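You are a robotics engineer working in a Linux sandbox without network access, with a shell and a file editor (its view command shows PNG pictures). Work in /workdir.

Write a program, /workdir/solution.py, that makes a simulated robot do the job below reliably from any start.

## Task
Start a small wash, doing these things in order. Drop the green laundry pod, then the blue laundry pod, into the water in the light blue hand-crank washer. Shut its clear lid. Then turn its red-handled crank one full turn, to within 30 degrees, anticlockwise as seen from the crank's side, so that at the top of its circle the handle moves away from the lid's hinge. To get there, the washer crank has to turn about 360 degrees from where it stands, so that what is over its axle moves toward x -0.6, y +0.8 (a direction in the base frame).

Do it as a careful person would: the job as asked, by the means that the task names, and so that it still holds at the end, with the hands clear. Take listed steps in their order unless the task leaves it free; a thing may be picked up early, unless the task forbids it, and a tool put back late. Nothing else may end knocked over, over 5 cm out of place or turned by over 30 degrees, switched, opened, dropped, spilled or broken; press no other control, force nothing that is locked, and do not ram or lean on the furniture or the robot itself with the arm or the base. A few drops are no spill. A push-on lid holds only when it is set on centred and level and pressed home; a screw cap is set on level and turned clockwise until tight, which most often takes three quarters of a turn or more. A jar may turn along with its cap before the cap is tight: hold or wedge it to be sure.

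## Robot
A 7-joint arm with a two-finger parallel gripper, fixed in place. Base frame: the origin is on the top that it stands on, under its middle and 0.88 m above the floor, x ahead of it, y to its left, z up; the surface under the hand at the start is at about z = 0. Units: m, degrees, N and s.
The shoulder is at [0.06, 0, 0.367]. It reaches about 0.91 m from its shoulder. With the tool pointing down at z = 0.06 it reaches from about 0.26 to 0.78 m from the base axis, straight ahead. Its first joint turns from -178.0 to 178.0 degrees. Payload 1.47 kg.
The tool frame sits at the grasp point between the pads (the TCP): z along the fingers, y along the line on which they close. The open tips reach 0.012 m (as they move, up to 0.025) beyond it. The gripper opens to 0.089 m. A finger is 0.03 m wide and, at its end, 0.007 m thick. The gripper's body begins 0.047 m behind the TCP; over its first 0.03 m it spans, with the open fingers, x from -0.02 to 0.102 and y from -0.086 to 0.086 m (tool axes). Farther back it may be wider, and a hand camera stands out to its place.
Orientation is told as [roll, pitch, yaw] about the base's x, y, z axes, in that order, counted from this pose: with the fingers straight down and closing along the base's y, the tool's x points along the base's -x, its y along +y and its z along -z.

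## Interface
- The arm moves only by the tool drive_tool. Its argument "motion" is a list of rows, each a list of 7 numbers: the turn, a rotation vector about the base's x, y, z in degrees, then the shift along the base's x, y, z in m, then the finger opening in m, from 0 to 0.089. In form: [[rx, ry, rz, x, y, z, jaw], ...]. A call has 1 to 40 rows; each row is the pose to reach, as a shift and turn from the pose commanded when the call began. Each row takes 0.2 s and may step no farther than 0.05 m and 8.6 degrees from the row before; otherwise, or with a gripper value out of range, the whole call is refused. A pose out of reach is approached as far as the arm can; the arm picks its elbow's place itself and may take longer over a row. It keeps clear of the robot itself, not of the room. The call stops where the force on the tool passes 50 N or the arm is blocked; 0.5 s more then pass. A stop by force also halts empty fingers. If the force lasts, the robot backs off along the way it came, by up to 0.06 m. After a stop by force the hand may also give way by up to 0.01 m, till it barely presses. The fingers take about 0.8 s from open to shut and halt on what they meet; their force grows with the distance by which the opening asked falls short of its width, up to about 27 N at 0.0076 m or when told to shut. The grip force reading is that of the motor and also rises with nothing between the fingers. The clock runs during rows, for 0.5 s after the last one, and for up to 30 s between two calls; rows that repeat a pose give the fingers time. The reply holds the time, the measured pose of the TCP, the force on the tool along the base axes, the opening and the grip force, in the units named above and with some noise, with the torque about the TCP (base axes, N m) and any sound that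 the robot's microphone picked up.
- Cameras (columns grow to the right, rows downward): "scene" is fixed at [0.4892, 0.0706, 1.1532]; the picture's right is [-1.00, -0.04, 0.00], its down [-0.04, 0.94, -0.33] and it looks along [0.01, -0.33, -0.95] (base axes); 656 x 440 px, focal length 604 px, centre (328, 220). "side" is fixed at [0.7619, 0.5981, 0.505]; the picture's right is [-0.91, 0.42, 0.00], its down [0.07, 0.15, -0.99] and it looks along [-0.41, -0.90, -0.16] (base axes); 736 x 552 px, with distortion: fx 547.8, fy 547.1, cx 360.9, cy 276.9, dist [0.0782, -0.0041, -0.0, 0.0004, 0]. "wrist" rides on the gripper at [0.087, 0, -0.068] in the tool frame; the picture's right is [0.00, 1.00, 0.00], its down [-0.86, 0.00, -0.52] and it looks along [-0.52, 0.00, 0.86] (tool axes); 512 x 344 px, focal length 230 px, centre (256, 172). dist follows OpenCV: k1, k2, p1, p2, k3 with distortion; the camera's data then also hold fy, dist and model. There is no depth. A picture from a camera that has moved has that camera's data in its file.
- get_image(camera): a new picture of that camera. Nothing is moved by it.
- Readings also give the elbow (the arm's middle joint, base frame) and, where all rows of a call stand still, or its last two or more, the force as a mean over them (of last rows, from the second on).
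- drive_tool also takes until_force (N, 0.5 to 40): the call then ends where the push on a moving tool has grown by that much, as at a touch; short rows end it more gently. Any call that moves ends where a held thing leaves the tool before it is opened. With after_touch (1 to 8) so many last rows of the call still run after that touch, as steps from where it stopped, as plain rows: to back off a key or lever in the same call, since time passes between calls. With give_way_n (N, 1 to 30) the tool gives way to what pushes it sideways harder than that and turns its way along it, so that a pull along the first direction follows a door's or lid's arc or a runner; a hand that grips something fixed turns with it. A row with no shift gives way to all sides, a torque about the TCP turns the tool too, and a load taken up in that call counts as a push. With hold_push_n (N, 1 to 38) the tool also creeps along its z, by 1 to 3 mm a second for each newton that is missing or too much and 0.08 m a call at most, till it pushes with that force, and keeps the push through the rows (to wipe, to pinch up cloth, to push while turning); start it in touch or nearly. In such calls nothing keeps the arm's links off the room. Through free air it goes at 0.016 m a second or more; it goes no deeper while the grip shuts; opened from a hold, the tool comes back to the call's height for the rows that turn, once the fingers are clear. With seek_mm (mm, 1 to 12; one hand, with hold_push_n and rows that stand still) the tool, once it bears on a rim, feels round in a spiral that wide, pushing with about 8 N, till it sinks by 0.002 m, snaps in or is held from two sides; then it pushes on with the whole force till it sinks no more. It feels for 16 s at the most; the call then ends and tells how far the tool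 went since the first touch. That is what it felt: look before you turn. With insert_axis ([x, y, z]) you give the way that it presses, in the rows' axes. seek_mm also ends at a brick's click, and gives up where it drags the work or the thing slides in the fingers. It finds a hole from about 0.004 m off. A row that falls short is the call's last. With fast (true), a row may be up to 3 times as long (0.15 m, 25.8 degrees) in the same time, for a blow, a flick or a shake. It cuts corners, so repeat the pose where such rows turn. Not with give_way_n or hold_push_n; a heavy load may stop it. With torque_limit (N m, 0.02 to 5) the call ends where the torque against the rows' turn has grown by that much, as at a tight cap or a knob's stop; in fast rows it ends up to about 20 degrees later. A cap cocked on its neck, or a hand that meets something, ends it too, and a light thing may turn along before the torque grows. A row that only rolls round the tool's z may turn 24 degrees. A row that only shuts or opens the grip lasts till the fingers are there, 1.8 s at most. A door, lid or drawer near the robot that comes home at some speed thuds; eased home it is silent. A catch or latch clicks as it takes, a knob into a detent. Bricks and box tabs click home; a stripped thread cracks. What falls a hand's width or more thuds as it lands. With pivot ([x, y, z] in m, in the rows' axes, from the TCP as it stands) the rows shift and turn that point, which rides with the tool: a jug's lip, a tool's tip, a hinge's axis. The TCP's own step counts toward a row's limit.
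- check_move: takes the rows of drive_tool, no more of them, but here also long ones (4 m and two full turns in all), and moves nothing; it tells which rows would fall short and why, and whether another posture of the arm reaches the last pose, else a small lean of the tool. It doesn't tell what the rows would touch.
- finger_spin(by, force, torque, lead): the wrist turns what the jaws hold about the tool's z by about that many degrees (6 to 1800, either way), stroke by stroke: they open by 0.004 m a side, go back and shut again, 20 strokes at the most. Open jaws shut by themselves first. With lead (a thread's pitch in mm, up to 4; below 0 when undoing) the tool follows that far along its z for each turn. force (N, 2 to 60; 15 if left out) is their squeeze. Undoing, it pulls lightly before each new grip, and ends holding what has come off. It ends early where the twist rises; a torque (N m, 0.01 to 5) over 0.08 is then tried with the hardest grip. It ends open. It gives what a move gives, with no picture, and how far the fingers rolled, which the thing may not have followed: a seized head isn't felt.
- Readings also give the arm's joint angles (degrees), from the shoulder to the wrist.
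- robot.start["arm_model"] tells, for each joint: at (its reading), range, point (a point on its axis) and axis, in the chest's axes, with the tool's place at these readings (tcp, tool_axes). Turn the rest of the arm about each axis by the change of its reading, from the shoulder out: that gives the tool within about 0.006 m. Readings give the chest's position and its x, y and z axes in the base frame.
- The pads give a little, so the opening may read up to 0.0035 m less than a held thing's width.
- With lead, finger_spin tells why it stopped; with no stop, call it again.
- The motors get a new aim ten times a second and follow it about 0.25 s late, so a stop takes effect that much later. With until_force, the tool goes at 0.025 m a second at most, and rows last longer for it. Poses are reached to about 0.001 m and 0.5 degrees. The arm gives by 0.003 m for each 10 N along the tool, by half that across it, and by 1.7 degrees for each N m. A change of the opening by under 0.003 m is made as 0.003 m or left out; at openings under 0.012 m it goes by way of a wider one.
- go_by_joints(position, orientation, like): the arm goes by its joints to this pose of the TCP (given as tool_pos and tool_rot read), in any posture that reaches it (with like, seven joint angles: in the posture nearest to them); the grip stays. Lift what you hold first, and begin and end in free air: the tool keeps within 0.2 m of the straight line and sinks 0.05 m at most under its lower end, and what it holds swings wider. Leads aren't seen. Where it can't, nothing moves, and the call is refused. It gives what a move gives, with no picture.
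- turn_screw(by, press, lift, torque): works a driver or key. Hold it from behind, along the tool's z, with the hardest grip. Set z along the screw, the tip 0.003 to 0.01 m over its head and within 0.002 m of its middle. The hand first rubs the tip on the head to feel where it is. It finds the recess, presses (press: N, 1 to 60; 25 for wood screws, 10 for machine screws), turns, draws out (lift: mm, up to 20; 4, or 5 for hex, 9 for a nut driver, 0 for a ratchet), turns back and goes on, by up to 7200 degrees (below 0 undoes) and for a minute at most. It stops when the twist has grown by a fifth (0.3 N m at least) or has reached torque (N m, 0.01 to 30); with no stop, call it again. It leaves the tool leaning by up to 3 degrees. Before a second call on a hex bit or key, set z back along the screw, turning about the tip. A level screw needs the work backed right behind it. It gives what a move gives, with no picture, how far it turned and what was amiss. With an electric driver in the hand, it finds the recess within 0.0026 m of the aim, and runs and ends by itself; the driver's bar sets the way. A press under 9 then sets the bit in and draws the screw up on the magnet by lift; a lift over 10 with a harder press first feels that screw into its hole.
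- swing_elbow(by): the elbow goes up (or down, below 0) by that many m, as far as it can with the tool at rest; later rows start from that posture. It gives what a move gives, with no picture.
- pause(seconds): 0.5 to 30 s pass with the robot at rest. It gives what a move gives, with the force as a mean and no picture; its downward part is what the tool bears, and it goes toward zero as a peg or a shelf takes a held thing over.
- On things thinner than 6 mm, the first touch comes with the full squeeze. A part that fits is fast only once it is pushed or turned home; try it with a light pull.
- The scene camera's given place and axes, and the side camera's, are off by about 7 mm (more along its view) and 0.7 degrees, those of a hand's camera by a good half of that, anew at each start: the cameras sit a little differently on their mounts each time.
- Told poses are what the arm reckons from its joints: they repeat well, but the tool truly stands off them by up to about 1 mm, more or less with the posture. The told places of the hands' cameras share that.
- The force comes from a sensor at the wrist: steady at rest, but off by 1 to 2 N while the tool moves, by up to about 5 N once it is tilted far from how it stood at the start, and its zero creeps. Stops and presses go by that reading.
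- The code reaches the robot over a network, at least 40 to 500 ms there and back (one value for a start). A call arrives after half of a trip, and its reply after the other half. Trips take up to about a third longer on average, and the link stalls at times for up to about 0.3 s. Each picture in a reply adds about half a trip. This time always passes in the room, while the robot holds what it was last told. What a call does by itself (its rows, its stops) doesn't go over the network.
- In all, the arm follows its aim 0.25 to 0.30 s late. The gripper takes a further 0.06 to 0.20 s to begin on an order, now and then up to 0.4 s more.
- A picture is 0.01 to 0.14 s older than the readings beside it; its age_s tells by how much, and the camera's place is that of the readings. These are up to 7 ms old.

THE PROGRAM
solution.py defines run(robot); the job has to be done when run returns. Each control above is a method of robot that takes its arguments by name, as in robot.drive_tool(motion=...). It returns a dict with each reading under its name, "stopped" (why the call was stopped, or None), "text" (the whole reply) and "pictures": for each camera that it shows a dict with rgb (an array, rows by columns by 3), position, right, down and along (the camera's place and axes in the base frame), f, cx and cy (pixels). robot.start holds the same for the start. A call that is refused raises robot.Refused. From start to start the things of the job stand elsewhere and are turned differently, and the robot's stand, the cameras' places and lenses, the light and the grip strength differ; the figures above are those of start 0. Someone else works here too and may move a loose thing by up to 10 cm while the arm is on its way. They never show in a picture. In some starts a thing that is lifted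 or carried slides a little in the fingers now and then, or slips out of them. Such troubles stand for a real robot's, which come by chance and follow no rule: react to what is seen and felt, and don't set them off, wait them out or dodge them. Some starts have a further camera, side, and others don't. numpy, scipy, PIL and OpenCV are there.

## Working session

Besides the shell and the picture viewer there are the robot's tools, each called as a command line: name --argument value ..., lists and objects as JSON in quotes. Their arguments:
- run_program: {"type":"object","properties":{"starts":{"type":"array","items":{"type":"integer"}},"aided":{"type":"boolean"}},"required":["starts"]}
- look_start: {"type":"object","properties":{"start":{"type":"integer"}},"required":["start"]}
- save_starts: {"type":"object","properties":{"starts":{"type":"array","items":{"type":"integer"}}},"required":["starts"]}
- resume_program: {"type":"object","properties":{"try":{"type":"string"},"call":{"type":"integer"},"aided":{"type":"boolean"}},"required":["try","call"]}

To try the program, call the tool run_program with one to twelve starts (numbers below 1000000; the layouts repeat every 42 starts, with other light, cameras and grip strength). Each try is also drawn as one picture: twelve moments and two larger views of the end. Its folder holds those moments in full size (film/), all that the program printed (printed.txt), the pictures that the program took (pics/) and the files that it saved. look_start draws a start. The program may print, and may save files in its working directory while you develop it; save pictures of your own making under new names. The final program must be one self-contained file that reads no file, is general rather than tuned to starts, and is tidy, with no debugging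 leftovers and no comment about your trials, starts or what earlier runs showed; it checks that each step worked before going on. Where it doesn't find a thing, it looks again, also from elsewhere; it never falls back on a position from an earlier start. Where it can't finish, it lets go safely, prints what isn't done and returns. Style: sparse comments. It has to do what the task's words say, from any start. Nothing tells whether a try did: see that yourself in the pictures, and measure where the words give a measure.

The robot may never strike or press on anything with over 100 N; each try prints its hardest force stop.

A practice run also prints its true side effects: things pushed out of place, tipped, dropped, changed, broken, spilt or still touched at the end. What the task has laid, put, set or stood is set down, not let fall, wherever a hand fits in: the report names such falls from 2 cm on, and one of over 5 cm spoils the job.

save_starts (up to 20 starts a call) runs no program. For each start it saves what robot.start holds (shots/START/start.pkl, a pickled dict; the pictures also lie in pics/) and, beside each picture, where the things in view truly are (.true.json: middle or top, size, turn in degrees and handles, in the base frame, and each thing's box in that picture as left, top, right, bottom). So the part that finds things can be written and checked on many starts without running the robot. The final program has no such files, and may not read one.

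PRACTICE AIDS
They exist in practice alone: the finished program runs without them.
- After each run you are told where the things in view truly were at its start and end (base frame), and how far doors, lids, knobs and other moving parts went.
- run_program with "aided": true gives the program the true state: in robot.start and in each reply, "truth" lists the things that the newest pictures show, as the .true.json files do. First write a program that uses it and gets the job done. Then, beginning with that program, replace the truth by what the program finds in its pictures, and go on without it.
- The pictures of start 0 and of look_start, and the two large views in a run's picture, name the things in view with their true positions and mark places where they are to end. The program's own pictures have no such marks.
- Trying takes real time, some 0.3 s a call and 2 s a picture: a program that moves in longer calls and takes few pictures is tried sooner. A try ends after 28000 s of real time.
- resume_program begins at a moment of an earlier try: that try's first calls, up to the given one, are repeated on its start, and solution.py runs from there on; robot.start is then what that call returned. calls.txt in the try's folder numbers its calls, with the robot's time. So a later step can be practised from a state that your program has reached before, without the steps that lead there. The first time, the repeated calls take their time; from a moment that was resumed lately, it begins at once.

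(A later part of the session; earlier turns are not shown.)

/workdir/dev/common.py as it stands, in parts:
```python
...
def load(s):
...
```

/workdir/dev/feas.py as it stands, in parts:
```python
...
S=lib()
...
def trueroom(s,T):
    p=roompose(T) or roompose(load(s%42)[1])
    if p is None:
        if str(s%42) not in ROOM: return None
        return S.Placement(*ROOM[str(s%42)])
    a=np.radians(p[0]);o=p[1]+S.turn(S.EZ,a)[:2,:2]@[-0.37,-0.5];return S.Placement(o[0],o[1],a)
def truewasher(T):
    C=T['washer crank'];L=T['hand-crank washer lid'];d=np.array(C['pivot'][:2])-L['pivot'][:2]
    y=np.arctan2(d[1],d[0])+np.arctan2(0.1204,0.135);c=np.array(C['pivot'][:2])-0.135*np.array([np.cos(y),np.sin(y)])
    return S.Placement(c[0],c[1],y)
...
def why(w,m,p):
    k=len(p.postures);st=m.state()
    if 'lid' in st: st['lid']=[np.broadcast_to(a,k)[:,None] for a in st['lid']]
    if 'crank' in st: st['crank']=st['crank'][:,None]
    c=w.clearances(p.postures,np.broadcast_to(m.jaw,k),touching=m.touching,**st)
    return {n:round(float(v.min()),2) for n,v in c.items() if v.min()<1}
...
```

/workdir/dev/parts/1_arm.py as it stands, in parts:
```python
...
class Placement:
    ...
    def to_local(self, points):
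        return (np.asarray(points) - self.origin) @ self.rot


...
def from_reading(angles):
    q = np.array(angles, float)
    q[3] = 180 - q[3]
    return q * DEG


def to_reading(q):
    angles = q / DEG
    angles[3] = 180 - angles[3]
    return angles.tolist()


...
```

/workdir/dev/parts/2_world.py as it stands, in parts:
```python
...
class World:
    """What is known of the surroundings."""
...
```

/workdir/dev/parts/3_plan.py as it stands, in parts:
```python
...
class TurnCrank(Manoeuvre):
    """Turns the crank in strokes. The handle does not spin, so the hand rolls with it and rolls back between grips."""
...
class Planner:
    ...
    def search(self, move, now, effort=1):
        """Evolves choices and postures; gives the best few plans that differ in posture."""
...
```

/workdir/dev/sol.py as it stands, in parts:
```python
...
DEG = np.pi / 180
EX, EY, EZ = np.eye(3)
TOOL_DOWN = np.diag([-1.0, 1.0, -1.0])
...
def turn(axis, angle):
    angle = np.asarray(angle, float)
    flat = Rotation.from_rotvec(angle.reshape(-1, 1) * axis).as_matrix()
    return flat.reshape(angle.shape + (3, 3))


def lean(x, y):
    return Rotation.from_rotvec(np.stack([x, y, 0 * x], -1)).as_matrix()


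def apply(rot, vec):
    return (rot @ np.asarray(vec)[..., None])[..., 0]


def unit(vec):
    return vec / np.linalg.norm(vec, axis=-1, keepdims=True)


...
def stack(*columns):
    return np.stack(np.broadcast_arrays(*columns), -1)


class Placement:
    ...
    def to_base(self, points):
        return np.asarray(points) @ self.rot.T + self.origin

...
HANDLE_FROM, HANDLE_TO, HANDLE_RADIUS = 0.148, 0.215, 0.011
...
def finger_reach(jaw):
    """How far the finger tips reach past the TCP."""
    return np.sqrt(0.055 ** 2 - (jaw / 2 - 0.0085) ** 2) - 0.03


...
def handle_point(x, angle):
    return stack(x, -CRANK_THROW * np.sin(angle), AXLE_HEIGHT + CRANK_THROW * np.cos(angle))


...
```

```bash
cd /workdir/dev; cat parts/4_see.py parts/5_things.py
```

```text
# ---------------------------------------------------------------- pictures

def ramp(value, low, high):
    return np.clip((value - low) / (high - low), 0, 1)


class View:
    """A white-balanced picture and its pinhole camera."""

    def __init__(self, picture, on_hand, q, jaw):
        self.on_hand, self.trust = on_hand, 1.0 if on_hand else 0.25
        self.told_eye = self.eye = np.array(picture['position'], float)
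        self.told_axes = self.axes = np.array([picture[name] for name in ('right', 'down', 'along')], float).T
        self.focal = np.array([picture['f'], picture.get('fy') or picture['f']])
        self.centre = np.array([picture['cx'], picture['cy']]) - 0.5
        rgb = np.asarray(picture['rgb'], np.float32) + 2
        if picture.get('dist') is not None:
            lens = np.vstack([np.c_[np.diag(self.focal), self.centre], EZ])
            rgb = cv2.undistort(rgb, lens, np.array(picture['dist'], float)) + 1
        smooth = cv2.blur(rgb, (5, 5))
        self.burnt = smooth.max(2) > 235
        pale = smooth[::3, ::3][~self.burnt[::3, ::3]]
        pale = pale[pale.min(1) > 0.72 * pale.max(1)]
        if len(pale) > 50:
            pale = pale[pale.sum(1) >= np.percentile(pale.sum(1), 85)]
            rgb /= np.median(pale / pale[:, 1:2], 0)
        self.rgb = rgb / 255
        self.hue, self.saturation, self.value = cv2.split(cv2.cvtColor(self.rgb, cv2.COLOR_RGB2HSV))
        self.open = self.past_robot(q, jaw)

    def remount(self, error):
        """Corrects the wrist camera's told pose by a shift and a turn in its own axes."""
        if self.on_hand:
            self.eye = self.told_eye + self.told_axes @ error[:3]
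            self.axes = self.told_axes @ Rotation.from_rotvec(error[3:]).as_matrix()

    def past_robot(self, q, jaw):
        """One where the robot does not hide the room, else zero."""
        free = np.ones(self.hue.shape, np.float32)
        balls = robot_balls(q[None], jaw)[0]
        depths = (balls - self.eye) @ self.axes[:, 2]
        for pixel, depth, radius in zip(self.project(balls), depths, RADIUS):
            if depth > 2.5 * radius and np.abs(pixel).max() < 3000:
                size = self.focal[0] * (radius + (0.002 if self.on_hand else 0.012)) / depth
                cv2.circle(free, tuple(np.round(pixel).astype(int).tolist()), int(size), 0, -1)
        return free

    def tint(self, hue, spread, saturation):
        """How much each pixel looks like a colour, from 0 to 1."""
        return (ramp(np.abs(wrap(self.hue - hue, 360)), 1.3 * spread, 0.7 * spread)
                * ramp(self.saturation, 0.7 * saturation, 1.3 * saturation) * ramp(self.value, 0.08, 0.16))

    def project(self, points):
        seen = (np.asarray(points) - self.eye) @ self.axes
        return self.centre + self.focal * seen[..., :2] / np.maximum(seen[..., 2:], 1e-3)

    def rays(self, pixels):
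        flat = (np.asarray(pixels) - self.centre) / self.focal
        return unit(flat @ self.axes[:, :2].T + self.axes[:, 2])

    def cast(self, pixels, height):
        rays = self.rays(pixels)
        return self.eye + rays * (height - self.eye[2]) / np.minimum(rays[..., 2:], -1e-3)

    def sample(self, image, points):
        return read(image, self.project(points))


def read(image, pixels):
    """Values of an image between its pixels; zero outside."""
    rows = np.clip(pixels, -9, 9999).astype(np.float32).reshape(-1, *pixels.shape[-2:])
    values = cv2.remap(image, rows, None, cv2.INTER_LINEAR)
    return values.reshape(pixels.shape[:-1] + image.shape[2:])


# ---------------------------------------------------------------- finding the workplace

# Hue, its spread, least saturation, and the box in the workplace's frame that shows that colour.
LANDMARKS = [(14, 7, 0.6, (1.405, 0.39, 0.0), (1.545, 0.455, 0.055)),
             (335, 14, 0.25, (1.032, 0.17, 0.59), (1.152, 0.22, 0.68)),
             (335, 14, 0.25, (0.14, 0.07, 0.0), (0.2, 0.13, 0.19)),
             (52, 10, 0.45, (0.42, 0.09, 0.59), (0.5, 0.22, 0.8))]
COUNTER_COVERS = [((1.39, 0.14, 0), (1.61, 0.36, 0.25)), ((0.548, 0.11, 0), (0.612, 0.173, 0.15))]
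SHELF_LEVELS = (0.567, SHELF_TOP, 0.93)
SHIFTS = np.arange(-2.0, 2.0, 0.004)


def votes(low, high, weights):
    """For each of the SHIFTS, the weight of the intervals that hold it."""
    held = high > low
    first, last = (np.bincount(np.searchsorted(SHIFTS, end[held]), weights[held], len(SHIFTS) + 1)
                   for end in (low, high))
    return cv2.GaussianBlur(np.cumsum(first - last)[None, :-1].astype(float), (0, 0), 1.5)[0]


def shifts_that_hit(eyes, rays, low, high):
    """The shifts of a box along x at which each ray meets it."""
    ends = (np.array([low, high])[:, None, 1:] - eyes[:, 1:]) / (rays[:, 1:] + 1e-9)
    enter, leave = np.maximum(ends.min(0).max(1), 0), ends.max(0).min(1)
    x = eyes[:, 0] + rays[:, 0] * np.array([enter, leave])
    return x.min(0) - high[0], np.where(leave > enter, x.max(0) - low[0], -9)


def counter_likeness(view):
    """The counter is a little greener than walls, floor and shelves, in warm light and in cool."""
    red, green, blue = cv2.split(np.log(cv2.GaussianBlur(view.rgb, (0, 0), 1.2)))
    plain = (green > np.log(0.13)) & (view.saturation < 0.3) & (view.open > 0)
    return green - red + 0.6 * (green - blue), plain


def room_clues(view):
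    """Rays of a picture, how much each speaks for the counter, and the landmarks' colours on it."""
    pixels = np.stack(np.meshgrid(*(np.arange(2, size, 4) for size in view.hue.shape[::-1])), -1).reshape(-1, 2)
    pixels = pixels[view.rays(pixels)[:, 2] < -0.25]
    at = pixels[:, 1], pixels[:, 0]
    greenness, plain = (image[at] for image in counter_likeness(view))
    plain &= ~view.burnt[at]
    levels = (250 * ramp(greenness[plain], -0.11, 0.14)).astype(np.uint8)
    divide = min(cv2.threshold(levels, 0, 1, cv2.THRESH_OTSU)[0] / 1000 - 0.11, 0.06)
    weight = plain * np.clip((greenness - divide) / 0.04, -0.7, 1)
    tints = np.stack([view.tint(*mark[:3])[at] for mark in LANDMARKS], 1)
    return np.tile(view.eye, (len(pixels), 1)), view.rays(pixels), weight * view.trust, tints * view.trust


def fit_counter_edges(views, yaw, wall):
    """Sharpens the wall's direction and distance on the edges of the counter and of the shelf over it."""
    yaws, walls = np.meshgrid(yaw + np.arange(-9, 9, 0.25) * DEG, wall + np.arange(-0.09, 0.09, 0.003))
    score = np.zeros(yaws.shape)
    for view in views:
        greenness, plain = counter_likeness(view)
        image = np.dstack([np.clip(greenness, -0.15, 0.2), plain]).astype(np.float32)
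        x = view.cast(view.centre, 0.0) @ turn(EZ, yaw)[:, 0] + np.arange(-0.8, 0.8, 0.025)
        eye = turn(EZ, yaws)[..., 1] @ view.eye
        back = walls
        for z in SHELF_LEVELS:
            if z < view.eye[2] - 0.02:
                back = np.maximum(back, eye + (walls + SHELF_DEPTH - 0.003 - eye) * view.eye[2] / (view.eye[2] - z))
        for y, inward in ((walls + COUNTER_DEPTH, -0.012), (back, 0.016)):
            inner, outer = (view.sample(image, stack(x, y[..., None] + side, 0) @ turn(EZ, -yaws))
                            for side in (inward, -inward))
            step = np.clip(inner[..., 0] - outer[..., 0], -0.06, 0.06) * (inner[..., 1] * outer[..., 1] > 0.9)
            score += view.trust * step.sum(-1)
    best = np.argmax(cv2.GaussianBlur(score, (0, 0), 1.5))
    return yaws.flat[best], walls.flat[best]


def find_room(views):
    """Fits the counter, the shelves and the things by the wall. Gives how well it fits, and the frame."""
    eyes, rays, weight, tints = (np.concatenate(column) for column in zip(*map(room_clues, views)))
    counter, *shelves = (np.where(eyes[:, 2:] > z, eyes + rays * (z - eyes[:, 2:]) / rays[:, 2:], np.nan)
                         for z in (0.0, *SHELF_LEVELS))
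    depths = [SHELF_DEPTH - 0.003 - slack * np.sign(weight) for slack in (0.015, 0.015, 0.03)]

    def in_sight(yaw):
        """For each ray, the places of the wall between which it would show the counter."""
        outward = turn(EZ, yaw)[:, 1]
        hidden = np.fmin.reduce([counter @ outward] + [hit @ outward - depth for hit, depth in zip(shelves, depths)])
        return counter @ outward - COUNTER_DEPTH, hidden

    def best_shift(score, span):
        best = np.argmax(np.where((SHIFTS < 0) & (SHIFTS > -span), score, -np.inf))
        return score[best], SHIFTS[best]

    def along(yaw, wall):
        rot = turn(EZ, yaw)
        front, hidden = in_sight(yaw)
        on_counter = (front < wall) & (wall < hidden)
        local = eyes @ rot - wall * EY, rays @ rot
        x = counter @ rot[:, 0]
        score = votes(x - COUNTER_LENGTH, x, weight * on_counter)
        for box in COUNTER_COVERS:
            score -= 0.5 * votes(*shifts_that_hit(*local, *box), weight * on_counter)
        for tint, (*_, low, high) in zip(tints.T, LANDMARKS):
            shown = ~on_counter if low[2] > 0 else on_counter
            score += votes(*shifts_that_hit(*local, low, high), 5 * tint * shown - 2 * np.maximum(weight, 0))
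        score, shift = best_shift(score, COUNTER_LENGTH)
        return score / max(weight[weight > 0].sum(), 1), Placement(*rot[:2, :2] @ [shift, wall], yaw)

    strips = sorted(((*best_shift(votes(*in_sight(yaw), weight), COUNTER_DEPTH), yaw)
                     for yaw in np.arange(0, 360, 2) * DEG), reverse=True)
    tried = []
    for _, wall, yaw in strips:
        if len(tried) < 5 and all(abs(wrap(yaw - other)) > 9 * DEG for other, _ in tried):
            tried.append((yaw, wall))
    return max((along(*fit_counter_edges(views, *strip)) for strip in tried), key=lambda fit: fit[0])
# ---------------------------------------------------------------- finding the washer and the pods

PLATE_TOP = 0.012
PLATE_CORNERS = np.array([(0.123, 0.0995), (-0.124, 0.0995), (-0.124, -0.0995), (0.123, -0.0995)])
MOUNT_DOUBT = np.array([0.004, 0.004, 0.006] + [0.4 * DEG] * 3)
POD_TINTS = {'green': (125, 28, 0.3), 'blue': (226, 17, 0.36)}
FILM_HEIGHT = 0.0085


def washer_features(view):
    """Pictures in which the rim, the handle and the foot plate are high."""
    red, green, blue = cv2.split(np.log(view.rgb + 0.03))
    return (np.clip(0.5 * (blue + green) - red, 0, 0.45), 0.5 * np.clip(red - np.maximum(green, blue), 0, 1.2),
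            0.5 * np.minimum(red, blue))


def find_washer(views, room):
    """A rough place from the rim's ring and the red handle; None if either is not seen."""
    cell = 0.004
    grid = room.to_base(stack(*np.meshgrid(np.arange(-0.1, COUNTER_LENGTH, cell),
                                           np.arange(-0.1, COUNTER_DEPTH + 0.15, cell)), RIM_TOP))
    radius = cell * np.hypot(*np.mgrid[-33:34, -33:34])
    rim, inside = (np.exp(-0.5 * ((radius - middle) / 0.004) ** 2) for middle in (RIM_INSIDE + 0.004, 0.096))
    ring = rim / rim.sum() - inside / inside.sum()
    scores = [cv2.filter2D(view.sample(np.minimum(washer_features(view)[0], 0.3) * view.open, grid), -1, ring)
              for view in views]
    total = sum(cv2.dilate(score, np.ones((3, 3) if view.on_hand else (9, 9))) for score, view in zip(scores, views))
    best = grid.reshape(-1, 3)[np.argmax(cv2.GaussianBlur(total, (0, 0), 1))]
    nearby = np.linalg.norm(grid - best, axis=2) < 0.045
    peaks = [(score[nearby].max(), grid[nearby][np.argmax(score[nearby])]) for score in scores]
    seen = [(view, strength, centre - RIM_TOP * EZ) for view, (strength, centre) in zip(views, peaks) if strength > 0.045]
    if not seen:
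        return None
    yaws = np.arange(0, 360, 1.0) * DEG
    handle = handle_point(np.linspace(0.165, 0.205, 5), 0.0) @ turn(EZ, -yaws)
    red = sum(view.sample(cv2.GaussianBlur(view.tint(358, 9, 0.45), (0, 0), 2), handle + centre).mean(1)
              for view, _, centre in seen)
    if red.max() < 0.25:
        return None
    centre = np.average([centre for *_, centre in seen], 0, [strength * view.trust for view, strength, _ in seen])
    return Placement(centre[0], centre[1], yaws[np.argmax(np.convolve(np.tile(red, 3), np.ones(5), 'same')[360:720])])


def washer_outlines(eye, crank):
    """Points on the washer's edges as seen from an eye, the way to each edge's high side, and its feature."""
    around = np.linspace(0, 2 * np.pi, 72, endpoint=False)
    outward = stack(np.cos(around), np.sin(around), 0)
    axis = handle_point(np.linspace(HANDLE_FROM + 0.012, HANDLE_TO - 0.008, 9), crank)
    flank = unit(np.cross(axis - eye, EX))
    corners = np.c_[PLATE_CORNERS, [PLATE_TOP] * 4]
    sides = [(np.linspace(a, b, 16)[1:-1], unit(np.cross(EZ, b - a))) for a, b in zip(corners, np.roll(corners, -1, 0))]
    points = [RIM_INSIDE * outward + RIM_TOP * EZ, axis + HANDLE_RADIUS * flank, axis - HANDLE_RADIUS * flank]
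    ways = [outward, -flank, flank]
    for side, inward in sides:
        shows_its_face = (side[0] - eye) @ inward > 0
        points.append(side - PLATE_TOP * EZ * shows_its_face)
        ways.append(np.tile(inward, (len(side), 1)))
    kinds = np.repeat([0, 1, 1, 2, 2, 2, 2], [len(part) for part in points])
    points = np.concatenate(points)
    sight = points[:, None] + (eye - points)[:, None] * np.linspace(0, 1, 60)[:, None]
    hidden = distance_to_solids(sight, WASHER_BOXES[1:2], [(0.0, 0.0, RIM_RADIUS, RIM_TOP)]).min(1) < 0.004
    return points, np.concatenate(ways), kinds, ~hidden | (kinds == 0)


def match_edges(view, features, washer, crank, reach):
    """Looks across each expected edge for the real one, up to `reach` metres away."""
    points, ways, kinds, in_sight = washer_outlines(washer.to_local(view.eye), crank)
    at = view.project(washer.to_base(points))
    along = view.project(washer.to_base(points + 1e-3 * np.where(kinds[:, None] == 1, EX, np.cross(EZ, ways)))) - at
    normal = unit(along[:, ::-1] * [1, -1])
    normal *= np.sign(((view.project(washer.to_base(points + 1e-3 * ways)) - at) * normal).sum(1, keepdims=True))
    span = max(2.5, reach * view.focal[0] / np.linalg.norm(washer.to_base(RIM_TOP * EZ) - view.eye))
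    offsets = np.arange(-span - 1.5, span + 1.6, 0.25)
    line = at[:, None] + normal[:, None] * offsets[:, None]
    profile = np.choose(kinds[:, None], [read(image, line) for image in features])
    step = (profile[:, 12:] - profile[:, :-12]) * (read(view.open, line).min(1, keepdims=True) > 0.9)
    offsets = offsets[6:-6]
    near_top = np.maximum(step - 0.7 * step.max(1, keepdims=True), 0)
    near_top *= np.abs(offsets - offsets[step.argmax(1), None]) < 2.5
    shift = near_top @ offsets / (near_top.sum(1) + 1e-9)
    in_sight &= read(view.open, at[None])[0] > 0.9
    return {'found': at + normal * shift[:, None], 'normal': normal, 'kinds': kinds, 'in_sight': in_sight,
            'weight': in_sight * ramp(step.max(1), 0.04, 0.15) * np.array([1.0, 1.3, 0.6])[kinds]}


class WasherFit:
    """The washer's place, its crank's angle and the wrist camera's mounting error, fitted to edges."""

    def __init__(self, views, washer, crank, mount, mount_doubt, reach):
        features = [washer_features(view) for view in views]
        first = np.r_[washer.origin[:2], washer.yaw, crank, mount]
        doubt = np.r_[0.05, 0.05, 0.5, 12 * DEG, mount_doubt]

        def misses(x):
            washer = Placement(*x[:3])
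            for view, match in zip(views, matches):
                view.remount(x[4:])
                points = washer.to_base(washer_outlines(match['eye'], x[3])[0])
                yield ((view.project(points) - match['found']) * match['normal']).sum(1)

        def residuals(scaled):
            weighted = [np.arcsinh(miss / 0.7) * match['weight'] * 0.4
                        for miss, match in zip(misses(first + scaled * doubt), matches)]
            return np.concatenate(weighted + [scaled])

        scaled = np.zeros(10)
        for span in (reach, 0.6 * reach, 0.006, 0.004):
            x = first + scaled * doubt
            matches = []
            for view, images in zip(views, features):
                view.remount(x[4:])
                matches.append(match_edges(view, images, Placement(*x[:3]), x[3], span))
                matches[-1]['eye'] = Placement(*x[:3]).to_local(view.eye)
            scaled = least_squares(residuals, scaled, diff_step=None, max_nfev=12).x
        x = first + scaled * doubt
        self.washer, self.crank, self.mount = Placement(*x[:3]), x[3], x[4:]
        self.matches, self.misses = matches, list(misses(x))
        good = np.concatenate([(np.abs(miss) < 1.5) & (match['weight'] > 0.2) for miss, match in zip(self.misses, matches)])
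        kinds, in_sight = (np.concatenate([match[key] for match in matches]) for key in ('kinds', 'in_sight'))
        self.matched = np.bincount(kinds, good)
        self.share = self.matched / np.maximum(np.bincount(kinds, in_sight), 1)


def find_pods(view, colour, room, floor=0.0):
    """Places on the counter that show a pod of a colour, the likeliest first."""
    cell = 0.002
    grid = room.to_base(stack(*np.meshgrid(np.arange(-0.05, COUNTER_LENGTH, cell),
                                           np.arange(-0.05, COUNTER_DEPTH + 0.08, cell)), floor + FILM_HEIGHT))
    radius = cell * np.hypot(*np.mgrid[-17:18, -17:18])
    body, around = (radius > 0.007) & (radius < 0.017), (radius > 0.027) & (radius < 0.034)
    tint = view.tint(*POD_TINTS[colour])
    score = cv2.filter2D(view.sample(tint, grid), -1, body / body.sum() - 1.5 * around / around.sum())
    score = cv2.GaussianBlur(score, (0, 0), 1)
    peaks = np.argwhere((score > 0.22) & (score == cv2.dilate(score, np.ones((21, 21)))))
    places = [grid[row, column] for row, column in peaks]
    pods = [fit_pod(view, tint, place) for place in places if over_counter(room, place, 0.03)
            and distance_to_solids(room.to_local(np.linspace(place, view.eye, 200)), ROOM_BOXES).min() > -0.01]
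    return sorted((pod for pod in pods if pod.likeness > 0.35), key=lambda pod: -pod.likeness)


def fit_pod(view, tint, middle):
    """Fits the coloured square and the pale film round it."""
    pale = np.log(view.rgb.min(2) + 0.05)
    along = np.linspace(-1, 1, 9)
    yaw = 0.0
    for reach, swing in ((0.005, 45 * DEG), (0.0012, 9 * DEG)):
        x, y, yaws = np.meshgrid(*[np.linspace(-reach, reach, 7)] * 2, yaw + np.linspace(-swing, swing, 19))
        centres = (middle + stack(x, y, 0)).reshape(-1, 1, 3)
        sides = turn(EZ, -yaws.reshape(-1, 1) - np.arange(4) * np.pi / 2)

        def ring(image, out, length):
            return view.sample(image, centres + (stack(out, length * along, 0) @ sides).reshape(len(centres), -1, 3))

        film = ring(pale, 0.0205, 0.02)
        inner = np.clip(film - ring(pale, 0.015, 0.013), -0.8, 0.8).mean(1)
        outer = np.clip(film - ring(pale, 0.0255, 0.02), -0.3, 0.3).mean(1)
        colour = ring(tint, 0.0135, 0.013).mean(1) - ring(tint, 0.023, 0.02).mean(1)
        best = np.argmax(0.5 * inner + 2 * outer + 0.5 * colour)
        middle, yaw = centres[best, 0], yaws.flat[best]
    pod = Placement(middle[0], middle[1], yaw)
    pod.likeness = colour[best] * (0.3 + 0.7 * ramp(outer[best], 0.0, 0.1))
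    pod.whole = ring(view.open, 0.019, 0.019)[best].min() > 0.5
    return pod


def over_counter(room, points, slack):
    x, y, _ = np.moveaxis(room.to_local(points), -1, 0)
    return (x > -slack) & (x < COUNTER_LENGTH) & (y > 0) & (y < COUNTER_DEPTH + slack)
```

```bash
cd /workdir; cat dev/dbg_tail.py dev/e1.py dev/feas.py dev/feas2.py dev/build.sh
```

```text
import pickle, time
def _true(robot):
    T={t['name']:t for t in robot.start['truth']}
    C=T['washer crank'];L=T['hand-crank washer lid'];d=np.array(C['pivot'][:2])-L['pivot'][:2]
    y=np.arctan2(d[1],d[0])+np.arctan2(0.1204,0.135);c=np.array(C['pivot'][:2])-0.135*np.array([np.cos(y),np.sin(y)])
    return Placement(c[0],c[1],y)
def _show(a,tag):
    r=a.reply;T={t['name']:t for t in r.get('truth',[])}
    print(tag,r['t'],r['stopped'],'F',r['wrist_force'],r['ft_torque'],r['opening'],r['grip_force'],[T[n]['now'] for n in('hand-crank washer lid','washer crank') if n in T],T.get('washer crank',{}).get('pivot'),'click' in r['text'])
_bj=Arm.by_joints
def bj(self,goal,like):
    s=_bj(self,goal,like);print('   go',s,np.round(to_reading(goal)).astype(int),'dev',np.round((self.q-goal)/DEG).astype(int),'comp %.0f'%(np.abs(like-goal).max()/DEG),'cl %.2f'%self.world.clearance(self.q[None],self.jaw)[0]);return s
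Arm.by_joints=bj
def run(robot):
    w=World();a=Arm(robot,w)
    V=[View(robot.start['pictures'][c],c=='wrist',a.q,a.opening) for c in('scene','wrist')]
    w.room=find_room(V)[1];w.washer=_true(robot);w.washer_doubt=.003
    a.gain_room();a.grip(0.0)
    p=a.planner.search(PushLid(w.washer,LID_OPEN,45*DEG),a.q)[0];print(p.clearance,p.choice.round(2))
    print(a.travel(p.postures[0]));a.follow(p.pos,p.rot,.05,until_force=8);_show(a,'nudged');a.wait(2);_show(a,'wait')
    w.lid=(0,0);a.grip(HANDLE_GAP)
    m=TurnCrank(w.washer,0,2*np.pi,10*DEG);p=a.planner.search(TurnCrank(w.washer,0,2*np.pi),a.q)[0];print(p.clearance,p.choice.round(2))
    pos,rot,_=(x[0] for x in m.paths(p.choice[None]))
    print(a.travel(p.postures[0]));a.view('wrist');a.follow(pos[:4],rot[:4],until_force=8);_show(a,'in');a.view('wrist')
    a.grip(0.019);_show(a,'grip');a.view('wrist')
    for k in range(12):
        a.follow(pos[4+3*k:7+3*k],rot[4+3*k:7+3*k],.05);_show(a,'c%d'%(30*k+30))
        if k in(1,2,4,8):
            a.grip(.06);a.wait(1);_show(a,' open');a.view('wrist');a.grip(.019);_show(a,' shut')
    a.grip(HANDLE_GAP);a.follow(pos[-3:],rot[-3:]);a.wait(3);a.view('wrist');_show(a,'end')
import sys,time;sys.path.insert(0,'/workdir')
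from common import *
import importlib.util
def lib():
    src=''.join(open(f).read() for f in sorted(glob.glob('/workdir/dev/parts/[0-9]*.py')))
    open('/workdir/dev/sol.py','w').write(src);import sol;return sol
S=lib()
ROOM=json.load(open('/workdir/dev/rooms.json')) if os.path.exists('/workdir/dev/rooms.json') else {}
def trueroom(s,T):
    p=roompose(T) or roompose(load(s%42)[1])
    if p is None:
        if str(s%42) not in ROOM: return None
        return S.Placement(*ROOM[str(s%42)])
    a=np.radians(p[0]);o=p[1]+S.turn(S.EZ,a)[:2,:2]@[-0.37,-0.5];return S.Placement(o[0],o[1],a)
def truewasher(T):
    C=T['washer crank'];L=T['hand-crank washer lid'];d=np.array(C['pivot'][:2])-L['pivot'][:2]
    y=np.arctan2(d[1],d[0])+np.arctan2(0.1204,0.135);c=np.array(C['pivot'][:2])-0.135*np.array([np.cos(y),np.sin(y)])
    return S.Placement(c[0],c[1],y)
def views(d,cams=('scene','wrist')): return [S.View(d['pictures'][c],c=='wrist',S.from_reading(d['joint angles']),d['opening']) for c in cams]
def why(w,m,p):
    k=len(p.postures);st=m.state()
    if 'lid' in st: st['lid']=[np.broadcast_to(a,k)[:,None] for a in st['lid']]
    if 'crank' in st: st['crank']=st['crank'][:,None]
    c=w.clearances(p.postures,np.broadcast_to(m.jaw,k),touching=m.touching,**st)
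    return {n:round(float(v.min()),2) for n,v in c.items() if v.min()<1}
if __name__=='__main__':
    for s in ([int(a) for a in sys.argv[1:]] or starts()):
        d,T=load(s);w=S.World();w.room=trueroom(s,T) or S.Placement(-.37,-.5,0);w.washer=truewasher(T);w.washer_doubt=0.002
        if s in (17,27,33) and trueroom(s,T) is None: continue
        w.pods={str(i):S.Placement(*p['centre'][:2],np.radians(p['yaw'])) for i,p in enumerate(T['pods'])}
        P=S.Planner(w);q=S.from_reading(d['joint angles']);t0=time.time();out=f'{s} start {w.clearance(q[None],.089)[0]:.1f}'
        for name,m in [('p0',S.Pick('0',w.pods['0'])),('p1',S.Pick('1',w.pods['1'])),('drop',S.Drop(w.washer)),('nudge',S.PushLid(w.washer,S.LID_OPEN,45*S.DEG)),('press',S.PushLid(w.washer,8*S.DEG,0)),('crank',S.TurnCrank(w.washer,0,2*np.pi))]:
            if name=='drop': w.pods={}
            if name=='press': w.lid=(0,0)
            p=P.search(m,q)[0];out+=f' {name} {p.clearance:.1f}'
            if p.clearance<0.8: out+=f' {why(w,m,p)} {(p.choice).round(2)}'
        print(out,'t %.0f'%(time.time()-t0),flush=True)
from feas import *
D=S.DEG
for s in map(int,sys.argv[1:]):
    d,T=load(s);w=S.World();w.room=trueroom(s,T);w.washer=truewasher(T);w.washer_doubt=0.002;P=S.Planner(w);q=S.from_reading(d['joint angles']);t0=time.time()
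    m=S.PushLid(w.washer,S.LID_OPEN,55*D);p=P.search(m,q)[0];out=f'{s} nudge {p.clearance:.1f} {np.round(S.to_reading(p.postures[2])).astype(int)}'
    w.lid=(0,0);m=S.TurnCrank(w.washer,0,360*D,30*D);p=P.search(m,q)[0];out+=f' crank {p.clearance:.1f} {np.round(S.to_reading(p.postures[20])).astype(int)}'
    if p.clearance<.7: out+=str(why(w,m,p))
    print(out,'t%.0f'%(time.time()-t0),flush=True)
#!/bin/sh
cat /workdir/dev/parts/[0-9]*.py > /workdir/solution.py
for f in "$@"; do cat $f >> /workdir/solution.py; done
```

```bash
cd /workdir; cat dev/common.py; ls runs; cat shots/0/*.true.json | head -60; ls shots/0 shots/0/pics 2>/dev/null
```

```text
import pickle,json,glob,os,numpy as np,cv2
def starts():
    return [s for s in sorted(int(os.path.basename(p)) for p in glob.glob('/workdir/shots/*')) if os.path.exists(f'/workdir/shots/{s}/start.pkl')]
def load(s):
    d=pickle.load(open(f'/workdir/shots/{s}/start.pkl','rb'))
    T={}
    pods=[]
    others=[]
    for f in glob.glob(f'/workdir/shots/{s}/pics/*.true.json'):
        for t in json.load(open(f))['things']:
            if t['name']=='laundry pod':
                if t['centre'] not in [p['centre'] for p in pods]: pods.append(t)
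            elif t['name'] in('hand-crank washer','hand-crank washer lid','washer crank'): T[t['name']]=t
            elif t['centre'] not in [p['centre'] for p in others]: others.append(t)
    T['pods']=pods;T['others']=others
    return d,T
def montage(ims,cols,scale=1.0,labels=None):
    ims=[cv2.resize(i,None,fx=scale,fy=scale,interpolation=cv2.INTER_AREA if scale<1 else cv2.INTER_CUBIC) for i in ims]
    h=max(i.shape[0] for i in ims);w=max(i.shape[1] for i in ims)
    rows=(len(ims)+cols-1)//cols
    M=np.zeros((rows*h,cols*w,3),np.uint8)
    for k,i in enumerate(ims):
        r,c=divmod(k,cols);M[r*h:r*h+i.shape[0],c*w:c*w+i.shape[1]]=i
        if labels: cv2.putText(M,str(labels[k]),(c*w+4,r*h+18),cv2.FONT_HERSHEY_SIMPLEX,0.6,(255,0,0),2)
    return M
def save(p,rgb): cv2.imwrite(p,rgb[...,::-1])
def roompose(T):
    "room frame = base frame of start 0; returns (angle, offset) with base = R(angle) room + offset"
    ref={'dryer sheet box':([0.722,-0.305],-179),'floor cleaner bottle':([0.09,-0.309],172),'salt block':([0.864,-0.313],-177)}
    for o in T['others']:
        if o['name'] in ref:
            p,y=ref[o['name']];d=(o['yaw']-y+180)%360-180;a=round(d/45)*45
            if abs(d-a)>1.5: continue
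            c,s=np.cos(np.radians(a)),np.sin(np.radians(a))
            return a,np.array(o['centre'][:2])-np.array([[c,-s],[s,c]])@p
004_start29
005_start29
006_start29
007_start29
008_start29
011_start3
shots/0:
pics
start.pkl

shots/0/pics:
000_scene.json
000_scene.png
000_scene.true.json
000_side.json
000_side.png
000_side.true.json
000_wrist.json
000_wrist.png
000_wrist.true.jsoncat: 'shots/0/*.true.json': No such file or directory
```

View /workdir/start0/pics/000_side.png

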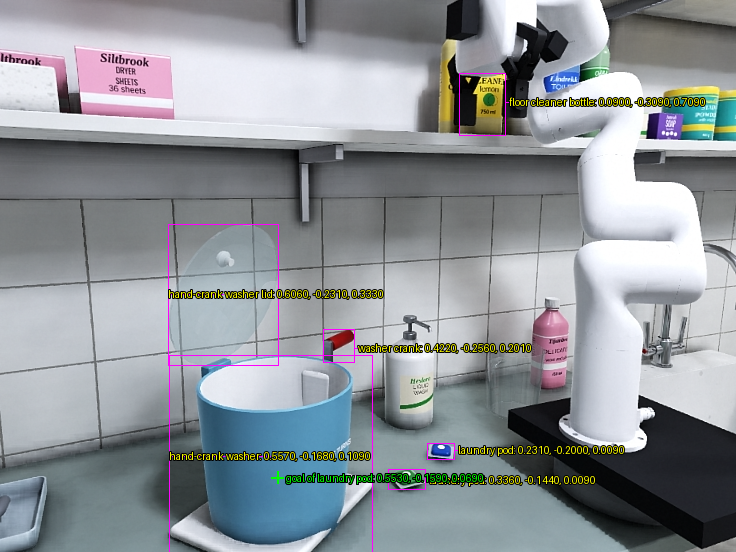

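```bash
cd /workdir/dev; cat > feas3.py <<'E'
from feas import *
D=S.DEG
for s in map(int,sys.argv[1:]):
    d,T=load(s);w=S.World();w.room=trueroom(s,T);w.washer=truewasher(T);w.washer_doubt=0.002;P=S.Planner(w);q=S.from_reading(d['joint angles']);t0=time.time()
    w.lid=(0,0);print(s,'washer',w.washer.origin.round(3),round(w.washer.yaw/D),'shoulder local',w.washer.to_local(S.SHOULDER).round(3),'room',w.room.to_local(w.washer.origin).round(2),round((w.washer.yaw-w.room.yaw)/D))
    for a in range(0,360,30):
        m=S.TurnCrank(w.washer,a*D,(a+30)*D,15*D);p=P.search(m,q)[0]
        print('  ',a,'%.2f'%p.clearance,np.round(S.to_reading(p.postures[4])).astype(int),(p.choice[:3]/[1,D,D]).round(0),p.choice[3:5].round(3),why(w,m,p),flush=True)
E
export OMP_NUM_THREADS=1; (python feas3.py 12 16 > /tmp/a.txt &  python feas3.py 35 21 > /tmp/b.txt; wait); cat /tmp/a.txt /tmp/b.txt
```

```text
12 washer [ 0.603 -0.202  0.   ] -6 shoulder local [-0.56   0.149  0.367] room [1.02 0.3  0.  ] -6
   0 1.31 [-23  63  38  55 -85  74  24] [  2. -45. -14.] [0.194 0.015] {}
   30 1.31 [-11  62   0  48 -38  63   8] [  1. -35.  -8.] [0.178 0.011] {}
   60 1.23 [ -9  68 -25  44  17  50 -20] [  2. -14. -18.] [0.21  0.013] {}
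   90 0.51 [-52  80  52  49  -8  42 -25] [  2.  30. -35.] [0.21  0.016] {'room': 0.51, 'washer': 0.54, 'lid': 0.51}
   120 -0.11 [-44  79  28  44  28  52 -38] [  2.  41. -32.] [0.189 0.015] {'room': -0.11, 'washer': -0.11, 'lid': -0.11, 'knob': 0.97}
   150 0.29 [  4  85 -20  41 -58  62  33] [  2. -66. -14.] [0.184 0.016] {'room': 0.88, 'washer': 0.29, 'lid': 1.0}
   180 0.82 [ 10  81 -36  48 -14  51  14] [  2. -45. -10.] [0.182 0.008] {'room': 0.82, 'washer': 0.82}
   210 1.24 [ -9  70   6  51 -43  55  20] [  2. -31. -10.] [0.186 0.01 ] {}
   240 1.30 [-19  65  26  58 -61  57  26] [  1. -29. -14.] [0.19  0.012] {}
   270 1.28 [-18  60  22  58 -44  58  17] [  1. -20. -11.] [0.18  0.011] {}
   300 1.37 [-12  56  15  60 -52  59  22] [  2. -32. -15.] [0.188 0.013] {}
   330 1.30 [  6  60 -30  53   4  58  -6] [  1. -23. -10.] [0.184 0.011] {}
16 washer [ 0.636 -0.138  0.   ] 8 shoulder local [-0.552  0.215  0.367] room [1.01 0.36 0.  ] 8
   0 1.31 [ -4  52  -9  64  11  42 -23] [  1.  -7. -22.] [0.191 0.015] {}
   30 1.33 [-12  59  17  55 -57  58  11] [  1. -36. -11.] [0.18  0.012] {}
   60 0.71 [ -3  64 -13  54  -3  34 -17] [  2. -20. -21.] [0.21  0.008] {'lid': 0.71}
   90 0.03 [  5  78 -26  39 -25  47   5] [  1. -42. -13.] [0.21  0.016] {'washer': 0.03, 'lid': 0.07}
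   120 -0.86 [  -3   72    2   52  -72   52 -151] [  0. -51. -14.] [0.188 0.016] {'washer': -0.86, 'lid': -0.63}
   150 0.50 [  7  85  -5  40 -77  65  35] [  1. -70. -13.] [0.183 0.016] {'washer': 0.5}
   180 1.30 [ 11  82 -10  48 -75  59  40] [  1. -69. -18.] [0.194 0.013] {}
   210 1.31 [ -1  70   6  51 -41  53  14] [  1. -29.  -9.] [0.186 0.013] {}
   240 1.28 [  2  62   2  63 -45  44  21] [  1. -31. -16.] [0.195 0.012] {}
   270 1.34 [-12  57  17  65 -28  45   4] [  1. -10. -16.] [0.19  0.013] {}
   300 1.32 [-12  58  16  54 -20  58  -3] [  2.  -6. -12.] [0.182 0.012] {}
   330 1.30 [  5  53 -20  62  26  49 153] [  1.  -2. -20.] [0.19  0.013] {}
35 washer [ 0.65  -0.051  0.   ] 3 shoulder local [-0.587  0.082  0.367] room [1.12 0.45 0.  ] 3
   0 1.31 [ -6  58  15  52 -36  57  10] [  2. -17. -17.] [0.182 0.012] {}
   30 1.33 [ 12  64 -34  50  20  52 -14] [  2. -16. -18.] [0.19  0.014] {}
   60 0.80 [ -1  66  -8  45 -10  45  -4] [  1. -18. -21.] [0.21  0.015] {'room': 0.8, 'lid': 0.8}
   90 0.50 [-24  77  -1  50  92  70 -47] [  1.  72. -44.] [0.18  0.016] {'room': 0.51, 'washer': 0.5}
   120 0.03 [-29  77  19  50  55  51 -46] [  2.  52. -36.] [0.184 0.016] {'room': 0.03, 'washer': 0.03, 'lid': 0.04}
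   150 -0.75 [ 19  88 -27  40 -58  56  37] [  2. -70. -25.] [0.188 0.016] {'washer': -0.75, 'lid': -0.13}
   180 0.34 [ 16  86 -10  41 -74  61  41] [  2. -68. -26.] [0.19  0.016] {'washer': 0.34, 'lid': 0.99}
   210 1.24 [ 31  86 -38  49 -51  49  41] [  1. -71. -32.] [0.195 0.015] {}
   240 1.32 [  6  69  15  56 -80  58  42] [  2. -47. -27.] [0.191 0.015] {}
   270 1.30 [ 17  60 -16  63 -26  38  21] [  2. -27. -25.] [0.195 0.014] {}
   300 1.35 [ -6  57  15  58 -21  45   8] [  2.  -3. -21.] [0.195 0.014] {}
   330 1.32 [ -4  55   7  56 -13  49   2] [  2.  -5. -20.] [0.189 0.013] {}
21 washer [0.192 0.404 0.   ] -55 shoulder local [ 0.255 -0.341  0.367] room [0.97 0.31 0.  ] -145
   0 0.90 [ 21 -27  43 161 -31  37 147] [  2.  22. -29.] [0.204 0.007] {'room': 0.9, 'handle': 0.95}
   30 1.25 [ 28 -27  44 161 -23  45 145] [  2.  16. -30.] [0.191 0.015] {}
   60 1.13 [ 31 -28  37 167 -13  37 132] [  1.  10. -19.] [0.191 0.012] {}
   90 0.96 [  15  -19   21  169   56   36 -139] [ 0.  5. 19.] [0.203 0.013] {'room': 0.96}
   120 0.81 [117  49 -76 139  55  76  54] [  1. -25.   8.] [0.196 0.007] {'stand': 0.81, 'room': 0.81, 'washer': 0.87}
   150 0.91 [114  51 -72 139  64  69  48] [  1. -17.   8.] [0.205 0.003] {'stand': 0.97, 'room': 0.93, 'washer': 0.91, 'handle': 0.92}
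   180 0.89 [114  53 -72 137  70  66  46] [  1. -12.   8.] [0.199 0.006] {'stand': 0.89, 'room': 0.89, 'washer': 0.89}
   210 1.05 [108  61 -64 113  35  74  72] [  1. -27. -22.] [0.209 0.008] {}
   240 0.71 [ 98  61 -54  96  16  86  78] [  2. -41. -35.] [0.198 0.004] {'room': 0.71, 'washer': 0.71, 'lid': 0.89, 'handle': 0.75}
   270 0.75 [ 97  22 -32 164  39 -41  93] [  2.  44. -13.] [0.21  0.009] {'room': 0.75, 'washer': 0.89, 'lid': 0.75}
   300 1.23 [109  14 -34 163  65 -40  73] [  1.  47. -17.] [0.21  0.015] {}
   330 1.11 [ 86   7  -1 163  77 -47  66] [  2.  48. -15.] [0.175 0.008] {}
```

```bash
cd /workdir/dev; cat > feas4.py <<'E'
from feas import *
from sol import *
D=S.DEG
class PushCrank(Manoeuvre):
    back = np.array([0.06, 0.035, 0.012])
    key = 3
    jaw = 0.0
    touching = ('handle',)
    low = np.array([-np.pi, -80 * DEG, -80 * DEG, 0.17, -25 * DEG, -25 * DEG] + [-30 * DEG] * 3)
    high = np.array([np.pi, 80 * DEG, 80 * DEG, 0.207, 25 * DEG, 25 * DEG] + [30 * DEG] * 3)
    plain = (6, 7, 8)

    def __init__(self, washer, start, end):
        self.washer, self.start, self.end = washer, start, end
        arc = np.linspace(0, 1, 2 + int((end - start) / (11 * DEG)))
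        self.shares = np.pad(arc, 3, 'edge')
        self.angles = start + (end - start) * self.shares
        self.backs = np.r_[self.back, 0 * arc, self.back[::-1]]

    def state(self):
        return {'crank': self.angles}

    def paths(self, x):
        yaw, lean_x, lean_y, touch_x, slant_a, slant_b, *changes = x.T[..., None]
        yaw, lean_x, lean_y = (first + change * self.shares for first, change in zip((yaw, lean_x, lean_y), changes))
        rot = lean(lean_x.ravel(), lean_y.ravel()).reshape(*yaw.shape,3,3) @ turn(EZ, yaw) @ TOOL_DOWN
        slant = slant_a + (slant_b - slant_a) * self.shares
        push = stack(0, -np.cos(self.angles + slant), -np.sin(self.angles + slant))
        facing = np.einsum('nki,nkij->nkj', push, rot)
        corner = np.clip(facing * [4, 4, 0], -1, 1) * [0.014, 0.007, 0] + finger_reach(0.0) * EZ
        pos = handle_point(touch_x, self.angles) - HANDLE_RADIUS * push - apply(rot, corner) - self.backs[:, None] * unit(push*0.5 + rot[..., 2])
        cost = 0.5 * (slant ** 2).max(1) + 6 * np.abs(touch_x[:, 0] - 0.19) + 5 * np.maximum(0.1 - facing[..., 2], 0).max(1)
        return self.washer.to_base(pos), self.washer.rot @ rot, cost
for s in map(int,sys.argv[1:]):
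    d,T=load(s);w=S.World();w.room=trueroom(s,T);w.washer=truewasher(T);w.washer_doubt=0.002;P=S.Planner(w);q=S.from_reading(d['joint angles']);t0=time.time()
    w.lid=(0,0);print(s)
    for a,b in [(90,120),(120,150),(150,180),(180,195),(70,180)]:
        m=PushCrank(w.washer,a*D,b*D);p=P.search(m,q)[0]
        print('  ',a,'%.2f'%p.clearance,np.round(S.to_reading(p.postures[4])).astype(int),(np.delete(p.choice,3)/D).round(0),p.choice[3].round(3),why(w,m,p),flush=True)
E
export OMP_NUM_THREADS=1; (python feas4.py 12 16 > /tmp/a.txt &  sleep 3; python feas4.py 35 > /tmp/b.txt; wait); cat /tmp/a.txt /tmp/b.txt
```

```text
12
   90 1.18 [-12  68 -21  46  16  49  47] [113. -13. -17.  19. -11.  -1.   4.   0.] 0.197 {}
   120 0.80 [-17  75 -26  40  51  52  43] [ 96.   6. -26.  -5.   9.   1.   7.   3.] 0.206 {'room': 0.8, 'washer': 0.88, 'lid': 0.8, 'knob': 0.96}
   150 0.15 [-21  80 -19  33  54  57  41] [ 95.  18. -27.  -1. -21.   2.   1.   5.] 0.204 {'room': 0.85, 'washer': 0.19, 'lid': 0.15, 'knob': 0.19}
   180 0.14 [-21  79   9  31  -9  56  39] [129.  -4. -14. -25. -24.   4.   4.  -0.] 0.206 {'washer': 0.14, 'lid': 0.42}
   70 0.09 [ -4  66 -35  52  35  44 -27] [180. -11. -24.  19. -25. -10.  -2.  10.] 0.207 {'room': 0.88, 'washer': 0.09, 'lid': 0.47}
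16
   90 0.92 [-19  70  14  41 -18  47  53] [114. -10. -22.  21. -22.  -7.   2.   2.] 0.198 {'room': 0.92, 'lid': 0.94}
   120 0.43 [  2  80 -26  34  -9  50  54] [125. -36. -13. -24. -21.  -0.   4.   1.] 0.207 {'washer': 0.43, 'lid': 0.73}
   150 -0.03 [  1  81 -28  33  12  50  40] [124. -24. -14.  -2. -21.   7.  10.  -1.] 0.206 {'washer': -0.03, 'lid': 0.34}
   180 0.89 [  6  79 -14  38 -29  54  19] [-180.  -46.   -9.  -25.  -25.  -14.   15.   -1.] 0.193 {'washer': 0.92, 'lid': 0.89}
   70 -0.12 [ -5  66  -7  45 -22  47  35] [144. -30. -17.   0. -21. -14.  17.   5.] 0.2 {'washer': -0.12, 'lid': 0.2}
35
   90 1.26 [ -8  68 -20  47  61  57  45] [ 89.  24. -30.  18.   0.  -1.  -4.   2.] 0.188 {}
   120 0.77 [-25  76   5  50  79  61 -76] [180.  48. -50.   2. -16.   3.   3.   2.] 0.18 {'room': 0.77, 'washer': 0.81, 'lid': 0.89}
   150 0.37 [-28  86  22  39  58  56 -69] [-179.   48.  -46.  -18.  -17.    1.    8.   -2.] 0.187 {'room': 0.46, 'washer': 0.37, 'lid': 0.37}
   180 -0.29 [-18  91  -7  34  98  70 -76] [178.  58. -56.   0. -13.   5.   1.   7.] 0.188 {'room': 0.49, 'washer': -0.29, 'lid': -0.14}
   70 0.27 [-36  67  26  61  65  49 -78] [180.  45. -55.   8.  -7.   1.  10.   5.] 0.189 {'room': 0.33, 'washer': 0.27, 'lid': 0.28}
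```

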